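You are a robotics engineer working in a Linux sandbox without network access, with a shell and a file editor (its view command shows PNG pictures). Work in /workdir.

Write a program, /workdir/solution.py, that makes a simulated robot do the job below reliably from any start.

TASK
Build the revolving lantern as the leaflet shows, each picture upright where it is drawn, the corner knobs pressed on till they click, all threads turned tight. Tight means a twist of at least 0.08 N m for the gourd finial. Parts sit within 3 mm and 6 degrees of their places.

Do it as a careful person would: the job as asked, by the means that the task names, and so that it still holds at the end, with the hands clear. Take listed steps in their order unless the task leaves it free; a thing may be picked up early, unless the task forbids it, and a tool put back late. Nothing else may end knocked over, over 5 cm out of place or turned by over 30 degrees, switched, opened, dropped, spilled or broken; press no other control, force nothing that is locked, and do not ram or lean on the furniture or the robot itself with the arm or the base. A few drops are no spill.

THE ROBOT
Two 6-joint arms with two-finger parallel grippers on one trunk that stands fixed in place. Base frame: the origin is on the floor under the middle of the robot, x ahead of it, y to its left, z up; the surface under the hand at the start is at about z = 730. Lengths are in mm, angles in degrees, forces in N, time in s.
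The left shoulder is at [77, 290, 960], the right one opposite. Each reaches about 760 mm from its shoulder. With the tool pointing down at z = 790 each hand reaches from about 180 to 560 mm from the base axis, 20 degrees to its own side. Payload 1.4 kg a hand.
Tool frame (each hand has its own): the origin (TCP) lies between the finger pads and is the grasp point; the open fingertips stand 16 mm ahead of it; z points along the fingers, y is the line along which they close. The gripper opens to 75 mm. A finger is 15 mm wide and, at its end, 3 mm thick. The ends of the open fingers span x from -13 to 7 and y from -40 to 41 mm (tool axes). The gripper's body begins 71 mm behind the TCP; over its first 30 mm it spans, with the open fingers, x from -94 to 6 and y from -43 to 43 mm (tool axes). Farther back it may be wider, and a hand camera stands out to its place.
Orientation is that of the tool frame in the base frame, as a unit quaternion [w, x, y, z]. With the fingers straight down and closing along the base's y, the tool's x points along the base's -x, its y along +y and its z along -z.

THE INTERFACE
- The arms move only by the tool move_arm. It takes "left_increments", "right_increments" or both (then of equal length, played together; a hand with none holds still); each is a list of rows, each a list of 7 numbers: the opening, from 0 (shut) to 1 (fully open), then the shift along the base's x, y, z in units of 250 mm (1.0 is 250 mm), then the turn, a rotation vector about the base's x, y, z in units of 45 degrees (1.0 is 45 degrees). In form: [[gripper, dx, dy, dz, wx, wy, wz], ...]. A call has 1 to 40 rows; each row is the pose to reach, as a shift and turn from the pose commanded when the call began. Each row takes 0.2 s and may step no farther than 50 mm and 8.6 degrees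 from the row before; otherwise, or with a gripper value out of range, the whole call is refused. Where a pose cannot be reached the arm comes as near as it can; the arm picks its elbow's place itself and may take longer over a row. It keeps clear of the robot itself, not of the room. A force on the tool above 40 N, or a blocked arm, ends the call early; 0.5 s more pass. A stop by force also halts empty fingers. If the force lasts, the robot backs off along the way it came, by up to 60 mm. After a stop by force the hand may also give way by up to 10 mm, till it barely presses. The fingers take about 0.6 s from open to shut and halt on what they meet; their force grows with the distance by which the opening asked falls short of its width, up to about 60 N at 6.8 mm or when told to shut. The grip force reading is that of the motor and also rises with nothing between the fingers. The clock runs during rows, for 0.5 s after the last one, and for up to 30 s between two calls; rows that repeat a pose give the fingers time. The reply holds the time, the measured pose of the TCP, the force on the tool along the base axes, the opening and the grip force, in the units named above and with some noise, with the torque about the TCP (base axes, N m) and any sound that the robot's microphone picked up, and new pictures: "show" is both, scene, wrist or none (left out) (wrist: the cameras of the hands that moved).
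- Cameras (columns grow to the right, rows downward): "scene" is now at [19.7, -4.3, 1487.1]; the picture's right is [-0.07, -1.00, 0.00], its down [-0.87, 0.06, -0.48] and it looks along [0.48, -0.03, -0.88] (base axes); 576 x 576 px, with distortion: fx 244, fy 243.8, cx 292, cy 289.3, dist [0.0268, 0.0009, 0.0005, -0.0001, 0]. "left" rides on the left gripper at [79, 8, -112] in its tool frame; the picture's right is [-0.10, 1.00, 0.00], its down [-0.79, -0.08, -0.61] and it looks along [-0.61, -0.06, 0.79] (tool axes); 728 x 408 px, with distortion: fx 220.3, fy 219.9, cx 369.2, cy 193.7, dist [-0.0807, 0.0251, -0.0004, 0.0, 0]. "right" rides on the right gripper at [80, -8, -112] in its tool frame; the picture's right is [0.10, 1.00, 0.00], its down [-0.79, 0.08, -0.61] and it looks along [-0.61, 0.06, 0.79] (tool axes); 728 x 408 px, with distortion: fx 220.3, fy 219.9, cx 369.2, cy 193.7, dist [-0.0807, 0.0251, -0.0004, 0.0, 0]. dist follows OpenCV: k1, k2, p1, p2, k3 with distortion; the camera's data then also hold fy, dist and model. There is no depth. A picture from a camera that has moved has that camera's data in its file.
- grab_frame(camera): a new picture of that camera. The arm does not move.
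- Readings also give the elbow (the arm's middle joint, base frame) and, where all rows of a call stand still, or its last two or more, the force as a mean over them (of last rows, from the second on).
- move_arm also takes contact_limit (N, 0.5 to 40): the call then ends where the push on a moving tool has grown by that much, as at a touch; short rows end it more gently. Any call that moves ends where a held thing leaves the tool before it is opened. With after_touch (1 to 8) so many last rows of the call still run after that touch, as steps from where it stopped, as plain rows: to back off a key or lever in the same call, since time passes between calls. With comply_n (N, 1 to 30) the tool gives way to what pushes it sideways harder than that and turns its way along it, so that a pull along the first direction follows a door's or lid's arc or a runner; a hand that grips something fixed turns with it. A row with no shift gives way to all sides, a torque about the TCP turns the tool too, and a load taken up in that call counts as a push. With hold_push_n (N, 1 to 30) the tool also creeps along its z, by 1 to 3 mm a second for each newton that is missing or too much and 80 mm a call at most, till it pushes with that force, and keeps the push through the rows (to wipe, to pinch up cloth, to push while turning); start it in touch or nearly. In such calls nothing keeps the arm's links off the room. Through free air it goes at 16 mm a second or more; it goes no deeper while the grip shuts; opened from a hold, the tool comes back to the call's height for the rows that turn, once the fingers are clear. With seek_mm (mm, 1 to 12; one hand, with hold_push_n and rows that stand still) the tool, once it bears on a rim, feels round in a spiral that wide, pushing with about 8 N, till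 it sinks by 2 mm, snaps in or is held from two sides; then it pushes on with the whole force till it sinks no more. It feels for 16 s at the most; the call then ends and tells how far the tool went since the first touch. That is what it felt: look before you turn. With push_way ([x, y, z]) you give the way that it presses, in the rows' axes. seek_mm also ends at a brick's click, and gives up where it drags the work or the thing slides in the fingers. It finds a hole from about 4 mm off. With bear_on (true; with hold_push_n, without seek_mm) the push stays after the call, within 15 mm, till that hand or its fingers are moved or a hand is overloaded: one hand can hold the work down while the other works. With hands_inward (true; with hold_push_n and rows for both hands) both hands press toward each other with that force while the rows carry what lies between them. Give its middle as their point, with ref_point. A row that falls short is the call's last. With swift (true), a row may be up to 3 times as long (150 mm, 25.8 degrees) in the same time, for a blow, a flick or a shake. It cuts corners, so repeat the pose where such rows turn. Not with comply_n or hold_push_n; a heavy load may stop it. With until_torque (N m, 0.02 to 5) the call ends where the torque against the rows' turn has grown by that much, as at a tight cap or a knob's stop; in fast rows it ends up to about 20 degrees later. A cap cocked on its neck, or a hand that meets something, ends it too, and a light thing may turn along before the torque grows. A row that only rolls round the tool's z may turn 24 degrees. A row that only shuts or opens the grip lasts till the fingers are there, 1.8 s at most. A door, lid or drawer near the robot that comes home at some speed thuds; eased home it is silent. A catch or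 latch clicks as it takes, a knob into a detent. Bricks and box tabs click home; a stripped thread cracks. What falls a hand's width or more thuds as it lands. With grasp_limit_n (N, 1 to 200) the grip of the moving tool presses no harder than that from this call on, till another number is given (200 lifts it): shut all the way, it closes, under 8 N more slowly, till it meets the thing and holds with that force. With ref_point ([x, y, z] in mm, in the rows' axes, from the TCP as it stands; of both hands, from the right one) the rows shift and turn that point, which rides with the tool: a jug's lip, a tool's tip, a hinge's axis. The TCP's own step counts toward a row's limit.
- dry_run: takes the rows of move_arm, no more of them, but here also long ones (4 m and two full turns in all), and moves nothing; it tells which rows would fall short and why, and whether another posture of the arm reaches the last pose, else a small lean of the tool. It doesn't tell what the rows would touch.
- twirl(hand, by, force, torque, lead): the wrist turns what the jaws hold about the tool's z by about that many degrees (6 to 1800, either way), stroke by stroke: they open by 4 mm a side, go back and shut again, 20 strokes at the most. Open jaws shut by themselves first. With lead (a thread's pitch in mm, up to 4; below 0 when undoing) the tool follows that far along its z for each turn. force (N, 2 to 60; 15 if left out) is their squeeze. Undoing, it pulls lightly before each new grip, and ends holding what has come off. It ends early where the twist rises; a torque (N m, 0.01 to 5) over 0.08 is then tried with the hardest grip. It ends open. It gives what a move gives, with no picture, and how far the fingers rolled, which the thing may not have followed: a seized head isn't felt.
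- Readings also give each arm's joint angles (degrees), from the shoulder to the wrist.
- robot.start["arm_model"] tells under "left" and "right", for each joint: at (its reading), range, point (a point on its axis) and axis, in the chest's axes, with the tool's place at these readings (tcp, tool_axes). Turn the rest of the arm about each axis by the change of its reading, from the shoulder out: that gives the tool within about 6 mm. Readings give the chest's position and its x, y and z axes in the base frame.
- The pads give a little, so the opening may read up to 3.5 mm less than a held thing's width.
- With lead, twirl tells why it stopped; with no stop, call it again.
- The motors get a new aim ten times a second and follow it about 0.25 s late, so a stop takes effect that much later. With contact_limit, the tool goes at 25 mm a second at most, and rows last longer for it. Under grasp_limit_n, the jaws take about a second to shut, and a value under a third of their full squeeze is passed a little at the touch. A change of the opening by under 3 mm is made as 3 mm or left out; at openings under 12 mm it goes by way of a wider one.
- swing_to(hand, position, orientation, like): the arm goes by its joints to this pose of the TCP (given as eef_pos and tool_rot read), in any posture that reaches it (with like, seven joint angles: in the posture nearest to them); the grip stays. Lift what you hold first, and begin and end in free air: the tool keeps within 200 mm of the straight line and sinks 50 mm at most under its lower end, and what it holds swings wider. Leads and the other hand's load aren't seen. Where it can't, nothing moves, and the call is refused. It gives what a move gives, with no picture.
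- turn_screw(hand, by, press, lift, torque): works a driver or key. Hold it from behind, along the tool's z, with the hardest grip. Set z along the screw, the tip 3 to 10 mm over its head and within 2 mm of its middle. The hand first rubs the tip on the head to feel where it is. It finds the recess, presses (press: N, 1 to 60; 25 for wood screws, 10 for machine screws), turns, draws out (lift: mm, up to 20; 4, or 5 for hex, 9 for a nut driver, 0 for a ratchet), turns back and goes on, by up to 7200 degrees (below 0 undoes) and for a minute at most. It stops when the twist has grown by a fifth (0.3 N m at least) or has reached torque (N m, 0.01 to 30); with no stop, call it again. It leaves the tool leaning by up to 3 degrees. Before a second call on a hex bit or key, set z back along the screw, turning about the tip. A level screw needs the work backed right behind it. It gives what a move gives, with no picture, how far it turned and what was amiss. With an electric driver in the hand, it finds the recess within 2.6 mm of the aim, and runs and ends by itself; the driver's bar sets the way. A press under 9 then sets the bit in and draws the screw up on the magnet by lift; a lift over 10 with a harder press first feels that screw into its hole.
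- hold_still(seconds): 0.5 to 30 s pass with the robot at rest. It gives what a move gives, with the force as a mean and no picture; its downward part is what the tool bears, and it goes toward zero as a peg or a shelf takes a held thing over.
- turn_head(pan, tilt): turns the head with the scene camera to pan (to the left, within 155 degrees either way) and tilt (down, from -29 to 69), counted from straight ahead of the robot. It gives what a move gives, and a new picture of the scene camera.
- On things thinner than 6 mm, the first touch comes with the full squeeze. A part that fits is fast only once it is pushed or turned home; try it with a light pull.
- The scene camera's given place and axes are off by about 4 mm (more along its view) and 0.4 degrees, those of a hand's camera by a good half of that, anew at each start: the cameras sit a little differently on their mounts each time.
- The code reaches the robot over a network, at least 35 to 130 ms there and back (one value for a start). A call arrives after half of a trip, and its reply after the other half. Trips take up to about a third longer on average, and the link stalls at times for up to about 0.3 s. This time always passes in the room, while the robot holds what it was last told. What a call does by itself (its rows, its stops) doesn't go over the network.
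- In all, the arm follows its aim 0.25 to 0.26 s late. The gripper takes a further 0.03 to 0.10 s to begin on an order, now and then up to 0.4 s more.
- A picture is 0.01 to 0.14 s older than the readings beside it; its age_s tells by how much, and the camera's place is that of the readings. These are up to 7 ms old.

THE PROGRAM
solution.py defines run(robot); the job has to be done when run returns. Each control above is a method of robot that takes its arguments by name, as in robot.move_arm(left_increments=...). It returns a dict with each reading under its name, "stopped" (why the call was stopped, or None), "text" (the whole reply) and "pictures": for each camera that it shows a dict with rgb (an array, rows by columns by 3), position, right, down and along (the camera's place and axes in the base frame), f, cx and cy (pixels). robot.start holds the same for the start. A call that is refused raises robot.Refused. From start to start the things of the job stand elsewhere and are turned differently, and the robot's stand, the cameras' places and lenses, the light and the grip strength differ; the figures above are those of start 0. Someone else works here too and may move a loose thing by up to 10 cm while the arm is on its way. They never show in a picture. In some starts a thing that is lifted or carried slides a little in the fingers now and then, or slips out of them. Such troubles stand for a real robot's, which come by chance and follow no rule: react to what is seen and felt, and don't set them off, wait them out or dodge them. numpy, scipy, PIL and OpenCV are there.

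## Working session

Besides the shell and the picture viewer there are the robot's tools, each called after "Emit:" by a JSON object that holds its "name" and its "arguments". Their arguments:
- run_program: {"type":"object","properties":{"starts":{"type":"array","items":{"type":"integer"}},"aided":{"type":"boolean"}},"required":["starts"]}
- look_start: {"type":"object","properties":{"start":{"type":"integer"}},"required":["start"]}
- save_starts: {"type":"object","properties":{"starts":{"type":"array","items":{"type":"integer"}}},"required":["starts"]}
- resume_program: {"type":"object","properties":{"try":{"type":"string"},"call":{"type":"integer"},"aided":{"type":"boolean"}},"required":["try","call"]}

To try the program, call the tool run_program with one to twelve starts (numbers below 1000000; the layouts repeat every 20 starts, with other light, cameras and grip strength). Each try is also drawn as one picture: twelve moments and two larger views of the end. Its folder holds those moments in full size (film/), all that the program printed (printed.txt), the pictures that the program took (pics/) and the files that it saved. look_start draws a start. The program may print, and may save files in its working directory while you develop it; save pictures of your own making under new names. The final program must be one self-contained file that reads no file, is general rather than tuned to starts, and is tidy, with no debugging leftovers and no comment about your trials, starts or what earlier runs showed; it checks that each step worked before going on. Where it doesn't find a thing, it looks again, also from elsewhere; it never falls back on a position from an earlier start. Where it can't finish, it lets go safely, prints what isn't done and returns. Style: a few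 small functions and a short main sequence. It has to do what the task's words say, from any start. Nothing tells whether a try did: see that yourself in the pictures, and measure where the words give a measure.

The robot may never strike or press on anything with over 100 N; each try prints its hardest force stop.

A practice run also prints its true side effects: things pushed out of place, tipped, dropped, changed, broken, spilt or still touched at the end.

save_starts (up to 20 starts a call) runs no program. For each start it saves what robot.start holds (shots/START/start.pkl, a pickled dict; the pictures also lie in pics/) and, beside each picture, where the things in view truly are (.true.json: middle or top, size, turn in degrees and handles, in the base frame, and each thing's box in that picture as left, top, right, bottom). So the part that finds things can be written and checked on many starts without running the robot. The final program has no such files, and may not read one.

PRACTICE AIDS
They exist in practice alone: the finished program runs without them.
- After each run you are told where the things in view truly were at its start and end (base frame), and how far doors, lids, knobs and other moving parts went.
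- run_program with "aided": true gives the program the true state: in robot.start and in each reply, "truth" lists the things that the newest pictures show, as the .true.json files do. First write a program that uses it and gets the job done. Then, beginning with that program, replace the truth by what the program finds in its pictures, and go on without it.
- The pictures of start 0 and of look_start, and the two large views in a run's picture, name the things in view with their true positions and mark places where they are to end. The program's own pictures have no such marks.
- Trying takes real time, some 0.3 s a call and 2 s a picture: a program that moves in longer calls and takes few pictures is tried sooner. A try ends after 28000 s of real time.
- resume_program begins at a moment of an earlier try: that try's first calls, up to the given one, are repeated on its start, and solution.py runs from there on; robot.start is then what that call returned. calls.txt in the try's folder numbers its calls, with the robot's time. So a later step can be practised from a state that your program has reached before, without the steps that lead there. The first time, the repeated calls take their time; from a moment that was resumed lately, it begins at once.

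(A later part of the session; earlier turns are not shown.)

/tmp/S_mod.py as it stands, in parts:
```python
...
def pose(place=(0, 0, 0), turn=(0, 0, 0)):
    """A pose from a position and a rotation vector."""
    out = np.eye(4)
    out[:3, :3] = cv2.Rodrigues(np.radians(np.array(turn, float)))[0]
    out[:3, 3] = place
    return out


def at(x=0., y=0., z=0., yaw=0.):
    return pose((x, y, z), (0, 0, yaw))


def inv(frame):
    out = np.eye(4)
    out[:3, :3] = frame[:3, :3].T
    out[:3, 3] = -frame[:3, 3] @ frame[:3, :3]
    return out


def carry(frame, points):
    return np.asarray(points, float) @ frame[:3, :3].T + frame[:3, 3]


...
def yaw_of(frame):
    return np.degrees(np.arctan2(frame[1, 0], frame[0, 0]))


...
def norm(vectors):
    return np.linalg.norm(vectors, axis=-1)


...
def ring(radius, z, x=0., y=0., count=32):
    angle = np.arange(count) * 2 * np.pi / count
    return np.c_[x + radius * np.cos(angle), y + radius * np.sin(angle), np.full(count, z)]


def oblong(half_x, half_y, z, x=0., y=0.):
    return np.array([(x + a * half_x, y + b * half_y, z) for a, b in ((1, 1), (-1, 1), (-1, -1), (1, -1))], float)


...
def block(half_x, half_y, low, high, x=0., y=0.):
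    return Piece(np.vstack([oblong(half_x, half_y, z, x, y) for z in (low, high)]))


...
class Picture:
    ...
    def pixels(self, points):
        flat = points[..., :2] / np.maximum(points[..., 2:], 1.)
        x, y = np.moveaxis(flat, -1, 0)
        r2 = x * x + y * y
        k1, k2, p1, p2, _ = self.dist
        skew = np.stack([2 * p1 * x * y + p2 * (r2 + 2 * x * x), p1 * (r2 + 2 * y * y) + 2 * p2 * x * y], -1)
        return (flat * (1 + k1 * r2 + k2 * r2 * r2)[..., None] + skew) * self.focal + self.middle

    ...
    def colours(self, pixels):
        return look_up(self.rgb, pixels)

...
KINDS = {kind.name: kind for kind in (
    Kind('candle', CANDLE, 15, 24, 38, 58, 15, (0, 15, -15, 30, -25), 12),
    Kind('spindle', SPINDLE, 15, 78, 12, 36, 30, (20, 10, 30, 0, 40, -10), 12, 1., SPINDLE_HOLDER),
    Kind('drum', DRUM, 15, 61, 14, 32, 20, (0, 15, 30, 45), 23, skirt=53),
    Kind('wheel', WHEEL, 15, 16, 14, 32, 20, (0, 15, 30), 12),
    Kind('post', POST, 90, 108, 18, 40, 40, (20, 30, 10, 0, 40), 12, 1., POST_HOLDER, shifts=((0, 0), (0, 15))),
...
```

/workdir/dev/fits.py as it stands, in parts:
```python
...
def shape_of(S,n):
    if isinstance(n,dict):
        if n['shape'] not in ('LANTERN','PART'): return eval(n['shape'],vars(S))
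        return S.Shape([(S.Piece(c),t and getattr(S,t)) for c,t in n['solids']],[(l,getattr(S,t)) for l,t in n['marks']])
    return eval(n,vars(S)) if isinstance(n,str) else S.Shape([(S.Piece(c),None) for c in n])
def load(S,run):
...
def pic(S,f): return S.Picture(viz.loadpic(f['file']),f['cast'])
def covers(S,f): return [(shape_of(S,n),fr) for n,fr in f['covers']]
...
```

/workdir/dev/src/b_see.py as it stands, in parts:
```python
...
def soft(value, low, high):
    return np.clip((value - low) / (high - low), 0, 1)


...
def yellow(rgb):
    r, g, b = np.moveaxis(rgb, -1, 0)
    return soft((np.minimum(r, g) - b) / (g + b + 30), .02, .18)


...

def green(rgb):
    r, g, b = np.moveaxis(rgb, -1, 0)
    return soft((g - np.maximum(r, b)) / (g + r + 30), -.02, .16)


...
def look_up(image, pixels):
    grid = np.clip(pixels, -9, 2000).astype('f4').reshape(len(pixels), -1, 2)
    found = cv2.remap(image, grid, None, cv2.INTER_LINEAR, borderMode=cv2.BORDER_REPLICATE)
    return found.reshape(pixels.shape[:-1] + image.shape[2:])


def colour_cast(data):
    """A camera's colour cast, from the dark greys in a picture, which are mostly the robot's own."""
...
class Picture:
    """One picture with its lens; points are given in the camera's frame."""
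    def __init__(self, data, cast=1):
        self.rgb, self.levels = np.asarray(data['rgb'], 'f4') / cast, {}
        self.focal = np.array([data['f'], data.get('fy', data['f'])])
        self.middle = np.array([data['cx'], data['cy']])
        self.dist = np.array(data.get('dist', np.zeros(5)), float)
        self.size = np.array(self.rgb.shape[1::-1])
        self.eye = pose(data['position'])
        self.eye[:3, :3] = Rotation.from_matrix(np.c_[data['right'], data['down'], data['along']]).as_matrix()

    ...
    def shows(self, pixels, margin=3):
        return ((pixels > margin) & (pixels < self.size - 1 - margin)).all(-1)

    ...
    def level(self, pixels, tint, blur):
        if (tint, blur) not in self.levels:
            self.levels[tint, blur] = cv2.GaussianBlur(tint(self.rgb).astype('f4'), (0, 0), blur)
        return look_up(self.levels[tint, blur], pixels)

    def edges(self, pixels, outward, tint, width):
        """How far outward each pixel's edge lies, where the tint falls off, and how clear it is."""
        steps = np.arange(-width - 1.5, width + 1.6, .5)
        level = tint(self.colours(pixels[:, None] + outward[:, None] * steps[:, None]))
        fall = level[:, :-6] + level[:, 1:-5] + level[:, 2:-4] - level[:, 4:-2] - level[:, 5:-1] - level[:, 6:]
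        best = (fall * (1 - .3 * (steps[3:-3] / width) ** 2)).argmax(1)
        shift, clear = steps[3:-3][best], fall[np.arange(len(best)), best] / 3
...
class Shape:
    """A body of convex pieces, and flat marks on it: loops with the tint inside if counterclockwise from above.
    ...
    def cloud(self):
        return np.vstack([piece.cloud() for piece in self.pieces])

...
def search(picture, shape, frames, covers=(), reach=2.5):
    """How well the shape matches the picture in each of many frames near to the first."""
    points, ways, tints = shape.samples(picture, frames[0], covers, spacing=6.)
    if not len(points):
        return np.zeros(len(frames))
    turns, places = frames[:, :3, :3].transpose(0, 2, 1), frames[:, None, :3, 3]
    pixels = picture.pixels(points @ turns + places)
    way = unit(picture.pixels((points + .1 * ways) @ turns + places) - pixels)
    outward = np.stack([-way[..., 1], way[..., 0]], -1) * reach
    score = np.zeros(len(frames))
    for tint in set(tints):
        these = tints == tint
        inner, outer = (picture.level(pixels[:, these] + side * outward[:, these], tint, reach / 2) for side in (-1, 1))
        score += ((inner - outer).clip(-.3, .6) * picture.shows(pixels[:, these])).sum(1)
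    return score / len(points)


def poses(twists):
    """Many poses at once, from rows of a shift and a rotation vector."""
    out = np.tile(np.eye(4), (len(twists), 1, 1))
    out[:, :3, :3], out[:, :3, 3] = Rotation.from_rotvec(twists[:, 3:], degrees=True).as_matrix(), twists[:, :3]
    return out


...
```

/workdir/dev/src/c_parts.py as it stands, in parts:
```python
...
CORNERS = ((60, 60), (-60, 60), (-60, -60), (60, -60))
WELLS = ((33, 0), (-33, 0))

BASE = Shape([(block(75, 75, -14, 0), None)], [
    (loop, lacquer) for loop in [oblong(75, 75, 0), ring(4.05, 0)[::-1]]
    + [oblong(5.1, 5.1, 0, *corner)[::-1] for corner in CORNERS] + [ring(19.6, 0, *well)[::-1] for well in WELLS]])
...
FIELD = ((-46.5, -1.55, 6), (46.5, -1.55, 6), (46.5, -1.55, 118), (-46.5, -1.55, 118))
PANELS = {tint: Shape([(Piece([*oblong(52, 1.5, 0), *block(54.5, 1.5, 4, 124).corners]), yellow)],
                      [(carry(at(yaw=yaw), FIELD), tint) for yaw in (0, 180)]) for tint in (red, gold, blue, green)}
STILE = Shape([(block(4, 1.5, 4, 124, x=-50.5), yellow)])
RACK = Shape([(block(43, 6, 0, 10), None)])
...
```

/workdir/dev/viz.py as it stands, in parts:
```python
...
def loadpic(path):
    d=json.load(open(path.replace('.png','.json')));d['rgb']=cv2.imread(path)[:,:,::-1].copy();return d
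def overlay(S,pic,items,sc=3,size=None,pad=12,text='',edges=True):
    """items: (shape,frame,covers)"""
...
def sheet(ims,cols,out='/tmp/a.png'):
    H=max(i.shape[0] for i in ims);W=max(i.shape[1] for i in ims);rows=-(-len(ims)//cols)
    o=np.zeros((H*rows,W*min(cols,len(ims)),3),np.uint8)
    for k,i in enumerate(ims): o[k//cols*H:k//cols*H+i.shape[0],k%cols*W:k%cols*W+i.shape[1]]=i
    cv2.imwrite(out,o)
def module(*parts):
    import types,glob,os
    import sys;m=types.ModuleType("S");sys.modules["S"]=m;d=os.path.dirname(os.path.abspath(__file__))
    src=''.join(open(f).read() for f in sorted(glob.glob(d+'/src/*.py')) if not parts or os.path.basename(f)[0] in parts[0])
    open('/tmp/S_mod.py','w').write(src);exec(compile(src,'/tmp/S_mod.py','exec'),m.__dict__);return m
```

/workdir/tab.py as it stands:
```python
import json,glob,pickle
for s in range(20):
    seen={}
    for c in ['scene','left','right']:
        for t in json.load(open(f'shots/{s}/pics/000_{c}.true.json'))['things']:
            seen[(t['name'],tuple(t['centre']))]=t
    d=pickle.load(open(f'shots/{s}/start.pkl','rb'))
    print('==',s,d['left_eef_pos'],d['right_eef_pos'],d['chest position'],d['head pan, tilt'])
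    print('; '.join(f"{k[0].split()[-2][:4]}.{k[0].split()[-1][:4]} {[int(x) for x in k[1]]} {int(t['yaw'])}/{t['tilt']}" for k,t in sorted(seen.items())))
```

Emit:
{"name": "save_starts", "arguments": {"starts": [24,25,27,29,30,31,33,39,44,45,47,49,50,51,53,59,21,26,34,36]}}

```text
shots/24: start.pkl, pics/000_scene.true.json, pics/000_right.true.json, pics/000_left.true.json
shots/25: start.pkl, pics/000_scene.true.json, pics/000_right.true.json, pics/000_left.true.json
shots/27: start.pkl, pics/000_scene.true.json, pics/000_right.true.json, pics/000_left.true.json
shots/29: start.pkl, pics/000_scene.true.json, pics/000_right.true.json, pics/000_left.true.json
shots/30: start.pkl, pics/000_scene.true.json, pics/000_right.true.json, pics/000_left.true.json
shots/31: start.pkl, pics/000_scene.true.json, pics/000_right.true.json, pics/000_left.true.json
shots/33: start.pkl, pics/000_scene.true.json, pics/000_right.true.json, pics/000_left.true.json
shots/39: start.pkl, pics/000_scene.true.json, pics/000_right.true.json, pics/000_left.true.json
shots/44: start.pkl, pics/000_scene.true.json, pics/000_right.true.json, pics/000_left.true.json
shots/45: start.pkl, pics/000_scene.true.json, pics/000_right.true.json, pics/000_left.true.json
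shots/47: start.pkl, pics/000_scene.true.json, pics/000_right.true.json, pics/000_left.true.json
shots/49: start.pkl, pics/000_scene.true.json, pics/000_right.true.json, pics/000_left.true.json
shots/50: start.pkl, pics/000_scene.true.json, pics/000_right.true.json, pics/000_left.true.json
shots/51: start.pkl, pics/000_scene.true.json, pics/000_right.true.json, pics/000_left.true.json
shots/53: start.pkl, pics/000_scene.true.json, pics/000_right.true.json, pics/000_left.true.json
shots/59: start.pkl, pics/000_scene.true.json, pics/000_right.true.json, pics/000_left.true.json
shots/21: start.pkl, pics/000_scene.true.json, pics/000_right.true.json, pics/000_left.true.json
shots/26: start.pkl, pics/000_scene.true.json, pics/000_right.true.json, pics/000_left.true.json
shots/34: start.pkl, pics/000_scene.true.json, pics/000_right.true.json, pics/000_left.true.json
shots/36: start.pkl, pics/000_scene.true.json, pics/000_right.true.json, pics/000_left.true.json
```

```bash
cd /workdir/dev; cat > t17.py <<'E'
import fits,viz,numpy as np,cv2
S=viz.module('abcde');F=fits.load(S,'009');ims=[]
def top(P,fr,half,z,sc=3):
    U,V=np.meshgrid(np.arange(-half,half,1/sc),np.arange(half,-half,-1/sc))
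    im=P.colours(P.pixels(S.carry(fr,np.stack([U,V,U*0+z],-1))))[:,:,::-1].clip(0,255).astype('u1').copy()
    for x in range(-80,81,10): im[::6,int((x+half)*sc)]=(0,255,255); im[int((half-x)*sc),::6]=(0,255,255)
    return im
for f in F[:4]: ims.append(top(fits.pic(S,f),f['post'],85,0))
F=fits.load(S,'020')
for f in F:
    if f['call'] in(77,74) and f['shape']=='LANTERN': ims.append(viz.overlay(S,fits.pic(S,f),[(fits.shape_of(S,f),f['post'],fits.covers(S,f))],size=(510,510),text=str(f['call'])))
viz.sheet(ims,3)
E
python3 t17.py
```

```text
(no output)
```

View /tmp/a.png

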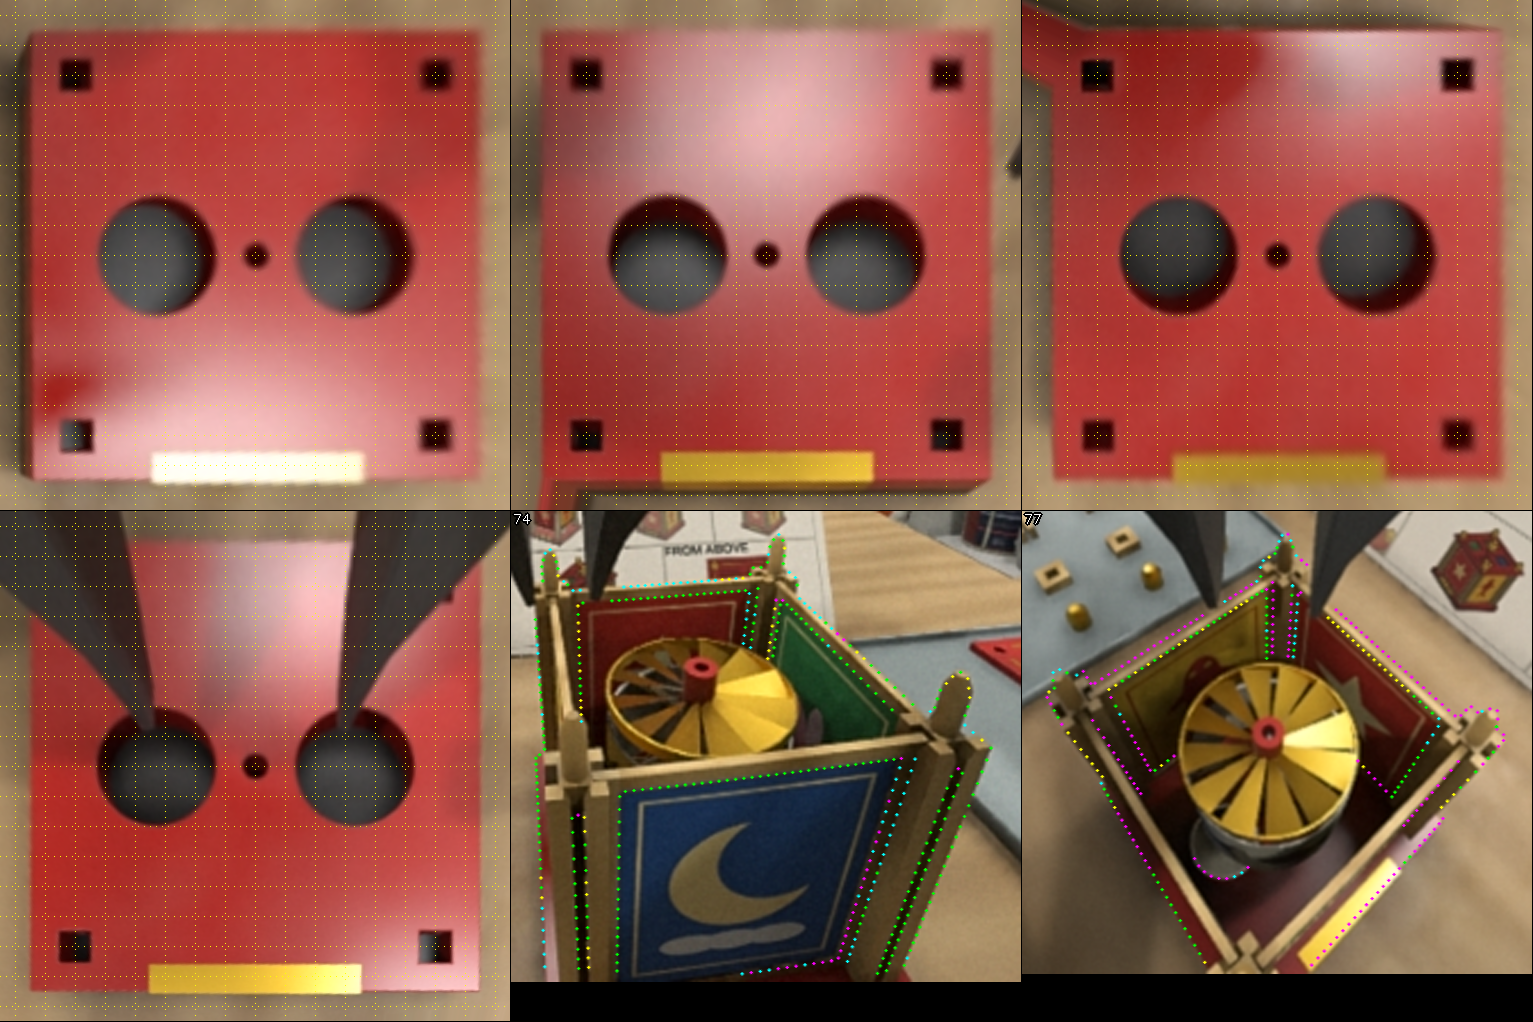

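```bash
cd /workdir/dev; cp -r src src_old1; python3 - <<'E'
p='src/b_see.py';s=open(p).read()
s=s.replace('''def green(rgb):''','''def wood(rgb):
    r, g, b = np.moveaxis(rgb, -1, 0)
    return yellow(rgb) * (1 - soft((np.minimum(r, g) - b) / (g + b + 30), .36, .52))


def green(rgb):''')
s+='''

def hunt(picture, shape, tint, period, spots):
    """Tries an upright shape on all spots where its tint shows. Returns scores and frames, the best first."""
    back, heart = inv(picture.eye), shape.cloud.mean(0)
    pixels = picture.pixels(carry(back, spots + heart))
    spots = spots[picture.shows(pixels) & (picture.level(pixels, tint, 3.) > .15)]
    tiles, scores, frames = spots[:, :2] // 120, [np.zeros(0)], [np.zeros((0, 4, 4))]
    for tile in np.unique(tiles, axis=0):
        near = spots[(tiles == tile).all(1)]
        near = near[norm(near - near.mean(0)).argsort()]
        for yaw in np.arange(0, period, 15):
            frames.append(poses(np.c_[near, np.tile((0, 0, yaw), (len(near), 1))]))
            scores.append(search(picture, shape, back @ frames[-1], reach=2.))
    order = np.argsort(-np.hstack(scores))
    return np.hstack(scores)[order], np.vstack(frames)[order]
'''
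open(p,'w').write(s)
p='src/c_parts.py';s=open(p).read()
s=s.replace("WELLS = ((33, 0), (-33, 0))","WELLS = ((0, 33), (0, -33))")
s=s.replace("[oblong(75, 75, 0), ring(4.05, 0)[::-1]]","[DECK_RIM, ring(4.05, 0)[::-1]]")
s=s.replace("BASE = Shape([(block(75, 75, -14, 0), None)], [","DECK_RIM = np.vstack([oblong(75, 75, 0), oblong(5, 35, 0, 70)[::-1]])\nBASE = Shape([(block(75, 75, -14, 0), None)], [")
s=s.replace("STILE = Shape([(block(4, 1.5, 4, 124, x=-50.5), yellow)])","STILE = Shape([(block(4, 1.5, 4, 124, x=-50.5), wood)])")
s=s.replace("[(carry(at(yaw=yaw), FIELD), tint) for yaw in (0, 180)]) for tint in (red, gold, blue, green)}","[(oblong(50, 1.5, 124.1), bright)] + [(carry(at(yaw=yaw), FIELD), tint) for yaw in (0, 180)])\n          for tint in (red, gold, blue, green)}")
open(p,'w').write(s)
E
cat > t18.py <<'E'
import viz,numpy as np,cv2,json,glob,sys,time
S=viz.module('abcde');np.set_printoptions(precision=2,suppress=True,linewidth=200)
NAMES={'tin candle':'candle','lantern spindle':'spindle','paper shadow drum':'drum','foil vane wheel':'wheel','bamboo post':'post','lantern roof':'roof','corner knob':'knob','gourd finial':'finial','lantern base':'base','red star panel':'star','yellow carp panel':'carp','blue moon panel':'moon','green lotus panel':'lotus'}
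TINT=dict(base=S.red,roof=S.red,star=S.red,carp=S.gold,moon=S.blue,lotus=S.green,wheel=S.gold,drum=S.bright,candle=S.bright,post=S.yellow,spindle=S.yellow,finial=S.gold,knob=S.gold)
N=dict(candle=2,post=4,knob=4)
f=sys.argv[1];d=viz.loadpic(f);P=S.Picture(d,S.colour_cast(d))
X,Y=np.meshgrid(np.arange(170,680,5.),np.arange(-680,520,5.));grid=np.c_[X.ravel(),Y.ravel(),np.full(X.size,736.)]
for k,t in TINT.items():
    t0=time.time()
    sh,per,z=(S.BASE,360,18) if k=='base' else (S.KINDS[k].shape+S.KINDS[k].holder,S.KINDS[k].period,0)
    sc,fr=S.hunt(P,sh,t,per,grid+(0,0,z));out=[]
    for s,F in zip(sc,fr):
        if all(S.norm(F[:2,3]-g[:2,3])>25 for _,g in out): out.append((s,F))
        if len(out)>N.get(k,1)+1: break
    print(k,len(sc),f'{time.time()-t0:.1f}s',' | '.join(f'{s:.2f} {F[0,3]:.0f},{F[1,3]:.0f},{S.yaw_of(F):.0f}' for s,F in out))
E
python3 t18.py ../runs/008_start0/pics/005_scene.png
```

```text
base 112368 2.5s 0.24 425,-440,-135 | 0.19 420,-415,-90 | 0.18 420,-470,90
roof 27948 0.8s 0.35 430,-450,0 | 0.19 490,-445,0 | 0.18 430,-510,0
star 59400 0.7s 0.39 320,325,90 | 0.21 360,370,0 | 0.20 430,-390,90
carp 17820 0.3s 0.32 460,330,90 | 0.23 340,245,30 | 0.22 515,380,0
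moon 5172 0.1s 0.22 250,330,90 | 0.20 280,420,0 | 0.17 305,415,0
lotus 32892 0.4s 0.33 390,325,90 | 0.19 345,180,45 | 0.19 375,265,45
wheel 1650 0.0s 0.35 350,-300,0 | 0.17 480,335,0 | 0.17 495,360,0
drum 24480 0.2s 0.26 435,-250,0 | 0.24 335,240,0 | 0.23 430,-20,0
candle 24480 0.1s 0.53 255,-290,0 | 0.52 445,-460,0 | 0.52 255,-370,0 | 0.47 445,-405,0
post 122280 1.2s 0.41 240,215,15 | 0.39 310,215,15 | 0.39 380,215,15 | 0.32 340,240,30 | 0.29 455,215,15 | 0.28 260,235,15
spindle 19918 0.1s 0.59 260,-435,0 | 0.55 385,215,0 | 0.53 455,215,0
finial 1624 0.0s 0.51 255,-495,0 | 0.46 455,155,0 | 0.45 330,-305,0
knob 1620 0.0s 0.58 260,-500,0 | 0.55 380,155,0 | 0.52 240,155,0 | 0.52 450,155,0 | 0.52 310,155,0 | 0.41 335,-320,0
```

```bash
cd /workdir/dev; python3 - <<'E'
p='src/b_see.py';s=open(p).read()
s=s[:s.index("def hunt(")]+'''def hunt(picture, shape, tint, period, spots, count):
    """Tries an upright shape on the spots where its tint shows. Returns the best distinct scores and frames."""
    back, step = inv(picture.eye), min(period, 15)
    pixels = picture.pixels(carry(back, spots + shape.cloud.mean(0)))
    spots = spots[picture.shows(pixels) & (picture.level(pixels, tint, 3.) > .15)]
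    tiles, scores, frames, found = spots[:, :2] // 120, [np.zeros(0)], [np.zeros((0, 4, 4))], []
    for tile in np.unique(tiles, axis=0):
        near = spots[(tiles == tile).all(1)]
        near = near[norm(near - near.mean(0)).argsort()]
        for yaw in np.arange(0, period, step / 2 if period > 90 else step):
            frames.append(poses(np.c_[near, np.tile((0, 0, yaw), (len(near), 1))]))
            scores.append(search(picture, shape, back @ frames[-1], reach=2.))
    scores, frames = np.hstack(scores), np.vstack(frames)
    nudges = poses(np.random.default_rng(0).uniform(-1, 1, (400, 6)) * (5, 5, 0, 0, 0, 7))
    while len(scores) and len(found) < count:
        trials = frames[scores.argmax()] @ nudges
        fine = search(picture, shape, back @ trials, reach=1.2)
        found.append((fine.max(), trials[fine.argmax()]))
        apart = norm(frames[:, :2, 3] - found[-1][1][:2, 3]) > 25
        scores, frames = scores[apart], frames[apart]
    return sorted(found, key=lambda entry: -entry[0])
'''
s=s.replace('''            self.levels[tint, blur] = cv2.GaussianBlur(tint(self.rgb).astype('f4'), (0, 0), blur)
        return look_up(self.levels[tint, blur], pixels)
''','''            self.levels[tint, blur] = cv2.GaussianBlur(tint(self.rgb).astype('f4'), (0, 0), blur)
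        return look_up(self.levels[tint, blur], pixels)

    def claim(self, shape, frame):
        """Marks the pixels of a thing that has been found, so that they count for no other."""
        for piece in shape.pieces:
            outline = cv2.convexHull(self.pixels(carry(inv(self.eye) @ frame, piece.corners)).round().astype('i4'))
            cv2.fillConvexPoly(self.free, outline, 0.)
''')
s=s.replace("        self.eye = pose(data['position'])\n","        self.free = np.ones(self.rgb.shape[:2], 'f4')\n        self.eye = pose(data['position'])\n")
s=s.replace("        score += ((inner - outer).clip(-.3, .6) * picture.shows(pixels[:, these])).sum(1)","        counts = picture.shows(pixels[:, these]) * look_up(picture.free, pixels[:, these] - outward[:, these])\n        score += ((inner - outer).clip(-.3, .6) * counts).sum(1)")
open(p,'w').write(s)
E
cat > t18.py <<'E'
import viz,numpy as np,cv2,json,glob,sys,time
S=viz.module('abcde');np.set_printoptions(precision=2,suppress=True,linewidth=200)
TINT=dict(roof=S.red,base=S.red,star=S.red,carp=S.gold,moon=S.blue,lotus=S.green,wheel=S.gold,post=S.yellow,spindle=S.yellow,candle=S.bright,finial=S.gold,knob=S.gold,drum=S.bright)
N=dict(candle=2,post=4,knob=4)
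for f in sys.argv[1:]:
  d=viz.loadpic(f);P=S.Picture(d,S.colour_cast(d));print(f)
  X,Y=np.meshgrid(np.arange(170,680,5.),np.arange(-680,520,5.));grid=np.c_[X.ravel(),Y.ravel(),np.full(X.size,736.)]
  for k,t in TINT.items():
    t0=time.time()
    sh,per,z=(S.BASE,360,18) if k=='base' else (S.KINDS[k].shape+S.KINDS[k].holder,S.KINDS[k].period,0)
    out=S.hunt(P,sh,t,per,grid+(0,0,z),N.get(k,1)+2)
    for s,F in out[:N.get(k,1)]: P.claim(sh,F)
    print('  ',k,f'{time.time()-t0:.1f}s',' | '.join(f'{s:.2f} {F[0,3]:.0f},{F[1,3]:.0f},{S.yaw_of(F):.0f}' for s,F in out))
E
python3 t18.py ../runs/008_start0/pics/005_scene.png ../shots/10/pics/000_scene.png ../shots/7/pics/000_scene.png; python3 ../tab.py | sed -n '8p;11p' | cut -c1-400
```

```text
../runs/008_start0/pics/005_scene.png
   roof 0.9s 0.42 430,-448,0 | 0.18 493,-448,1 | 0.16 429,-511,-1
   base 5.7s 0.33 401,-87,-84 | 0.11 346,-69,-132 | 0.10 463,-70,119
   star 1.4s 0.40 321,329,89 | 0.23 356,347,39 | 0.20 352,373,11
   carp 0.7s 0.31 461,329,89 | 0.21 332,226,48 | 0.17 511,377,-2
   moon 0.2s 0.24 250,331,90 | 0.20 280,417,1 | 0.15 346,417,0
   lotus 0.8s 0.31 387,325,88 | 0.19 376,362,39 | 0.17 341,183,44
   wheel 0.1s 0.33 353,-302,5 | 0.17 620,-47,5 | 0.11 544,449,-5
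   post 1.3s 0.41 241,216,13 | 0.39 382,213,14 | 0.36 309,212,8 | 0.26 452,213,9 | 0.26 257,234,24 | 0.19 333,235,32
   spindle 0.1s 0.59 258,-433,-1 | 0.38 257,-497,5 | 0.29 183,-532,4
   candle 0.1s 0.53 257,-368,2 | 0.53 257,-293,-6 | 0.38 453,-288,5 | 0.34 465,417,1
   finial 0.0s 0.50 258,-498,-6 | 0.34 246,158,-6 | 0.32 458,156,-7
   knob 0.0s 0.48 242,159,7 | 0.45 382,155,-3 | 0.45 313,157,5 | 0.45 452,155,-2 | 0.28 602,-53,4 | 0.16 592,-182,4
   drum 0.2s 0.32 438,-251,-7 | 0.26 406,-285,-5 | 0.17 392,383,2
../shots/10/pics/000_scene.png
   roof 0.6s 0.32 480,-393,0 | 0.17 543,-390,3 | 0.16 421,-394,0
   base 4.3s 0.23 414,12,132 | 0.12 468,48,-70 | 0.11 431,-2,-3
   star 1.1s 0.39 362,381,94 | 0.21 398,404,42 | 0.19 373,357,59
   carp 0.7s 0.27 503,390,94 | 0.22 410,308,55 | 0.21 385,286,51
   moon 0.2s 0.18 292,376,91 | 0.15 328,462,-0 | 0.14 358,461,-0
   lotus 0.7s 0.23 428,380,89 | 0.16 329,237,49 | 0.15 267,-338,136
   wheel 0.0s 0.32 398,-249,3 | 0.19 672,-27,6 | 0.11 591,498,-2
   post 1.3s 0.35 300,272,25 | 0.32 441,277,28 | 0.30 372,276,23 | 0.28 512,282,12 | 0.25 308,-385,39 | 0.22 280,-344,37
   spindle 0.1s 0.58 307,-383,-2 | 0.37 310,-449,7 | 0.27 377,218,6
   candle 0.1s 0.50 304,-243,3 | 0.47 306,-317,6 | 0.43 483,-617,5 | 0.41 484,-575,-5
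   finial 0.0s 0.35 309,-449,-6 | 0.27 310,214,6 | 0.24 648,-31,-5
   knob 0.0s 0.38 306,213,6 | 0.26 651,-32,6 | 0.19 323,512,-6 | 0.19 658,-176,2 | 0.07 510,496,4 | 0.07 388,90,1
   drum 0.2s 0.25 427,-558,2 | 0.23 451,-494,7 | 0.23 483,466,-0
../shots/7/pics/000_scene.png
   roof 0.9s 0.40 541,-534,0 | 0.25 521,-171,12 | 0.16 541,-597,1
   base 5.8s 0.43 514,-169,104 | 0.12 578,-167,78 | 0.12 515,-190,-114
   star 1.3s 0.39 413,226,91 | 0.19 437,221,62 | 0.18 453,262,25
   carp 0.7s 0.29 557,231,91 | 0.20 391,123,0 | 0.18 465,127,1
   moon 0.3s 0.23 342,224,91 | 0.12 362,338,1 | 0.12 442,341,-1
   lotus 1.1s 0.21 484,231,90 | 0.16 324,-472,133 | 0.15 307,93,38
   wheel 0.0s 0.32 458,-389,-7 | 0.06 424,117,-6 | 0.06 518,120,6
   post 1.3s 0.29 351,119,16 | 0.28 418,117,21 | 0.27 368,-525,39 | 0.25 492,118,6 | 0.23 329,-471,26 | 0.17 321,104,22
   spindle 0.1s 0.37 369,-587,-1 | 0.30 563,121,-1 | 0.29 351,57,7
   candle 0.1s 0.55 364,-382,-1 | 0.50 365,-458,-1 | 0.40 558,-378,-2 | 0.33 314,514,7
   finial 0.0s 0.35 358,60,-6 | 0.33 429,60,-5 | 0.22 569,62,-6
   knob 0.0s 0.41 492,63,6 | 0.41 422,60,7 | 0.39 565,64,-4 | 0.15 357,364,5 | 0.14 677,152,2 | 0.10 255,92,6
   drum 0.2s 0.29 542,-334,1 | 0.26 419,510,5 | 0.20 266,50,-3Traceback (most recent call last):
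  File "/workdir/dev/../tab.py", line 5, in <module>
    for t in json.load(open(f'shots/{s}/pics/000_{c}.true.json'))['things']:
                       ~~~~^^^^^^^^^^^^^^^^^^^^^^^^^^^^^^^^^^^^^
FileNotFoundError: [Errno 2] No such file or directory: 'shots/0/pics/000_scene.true.json'
```

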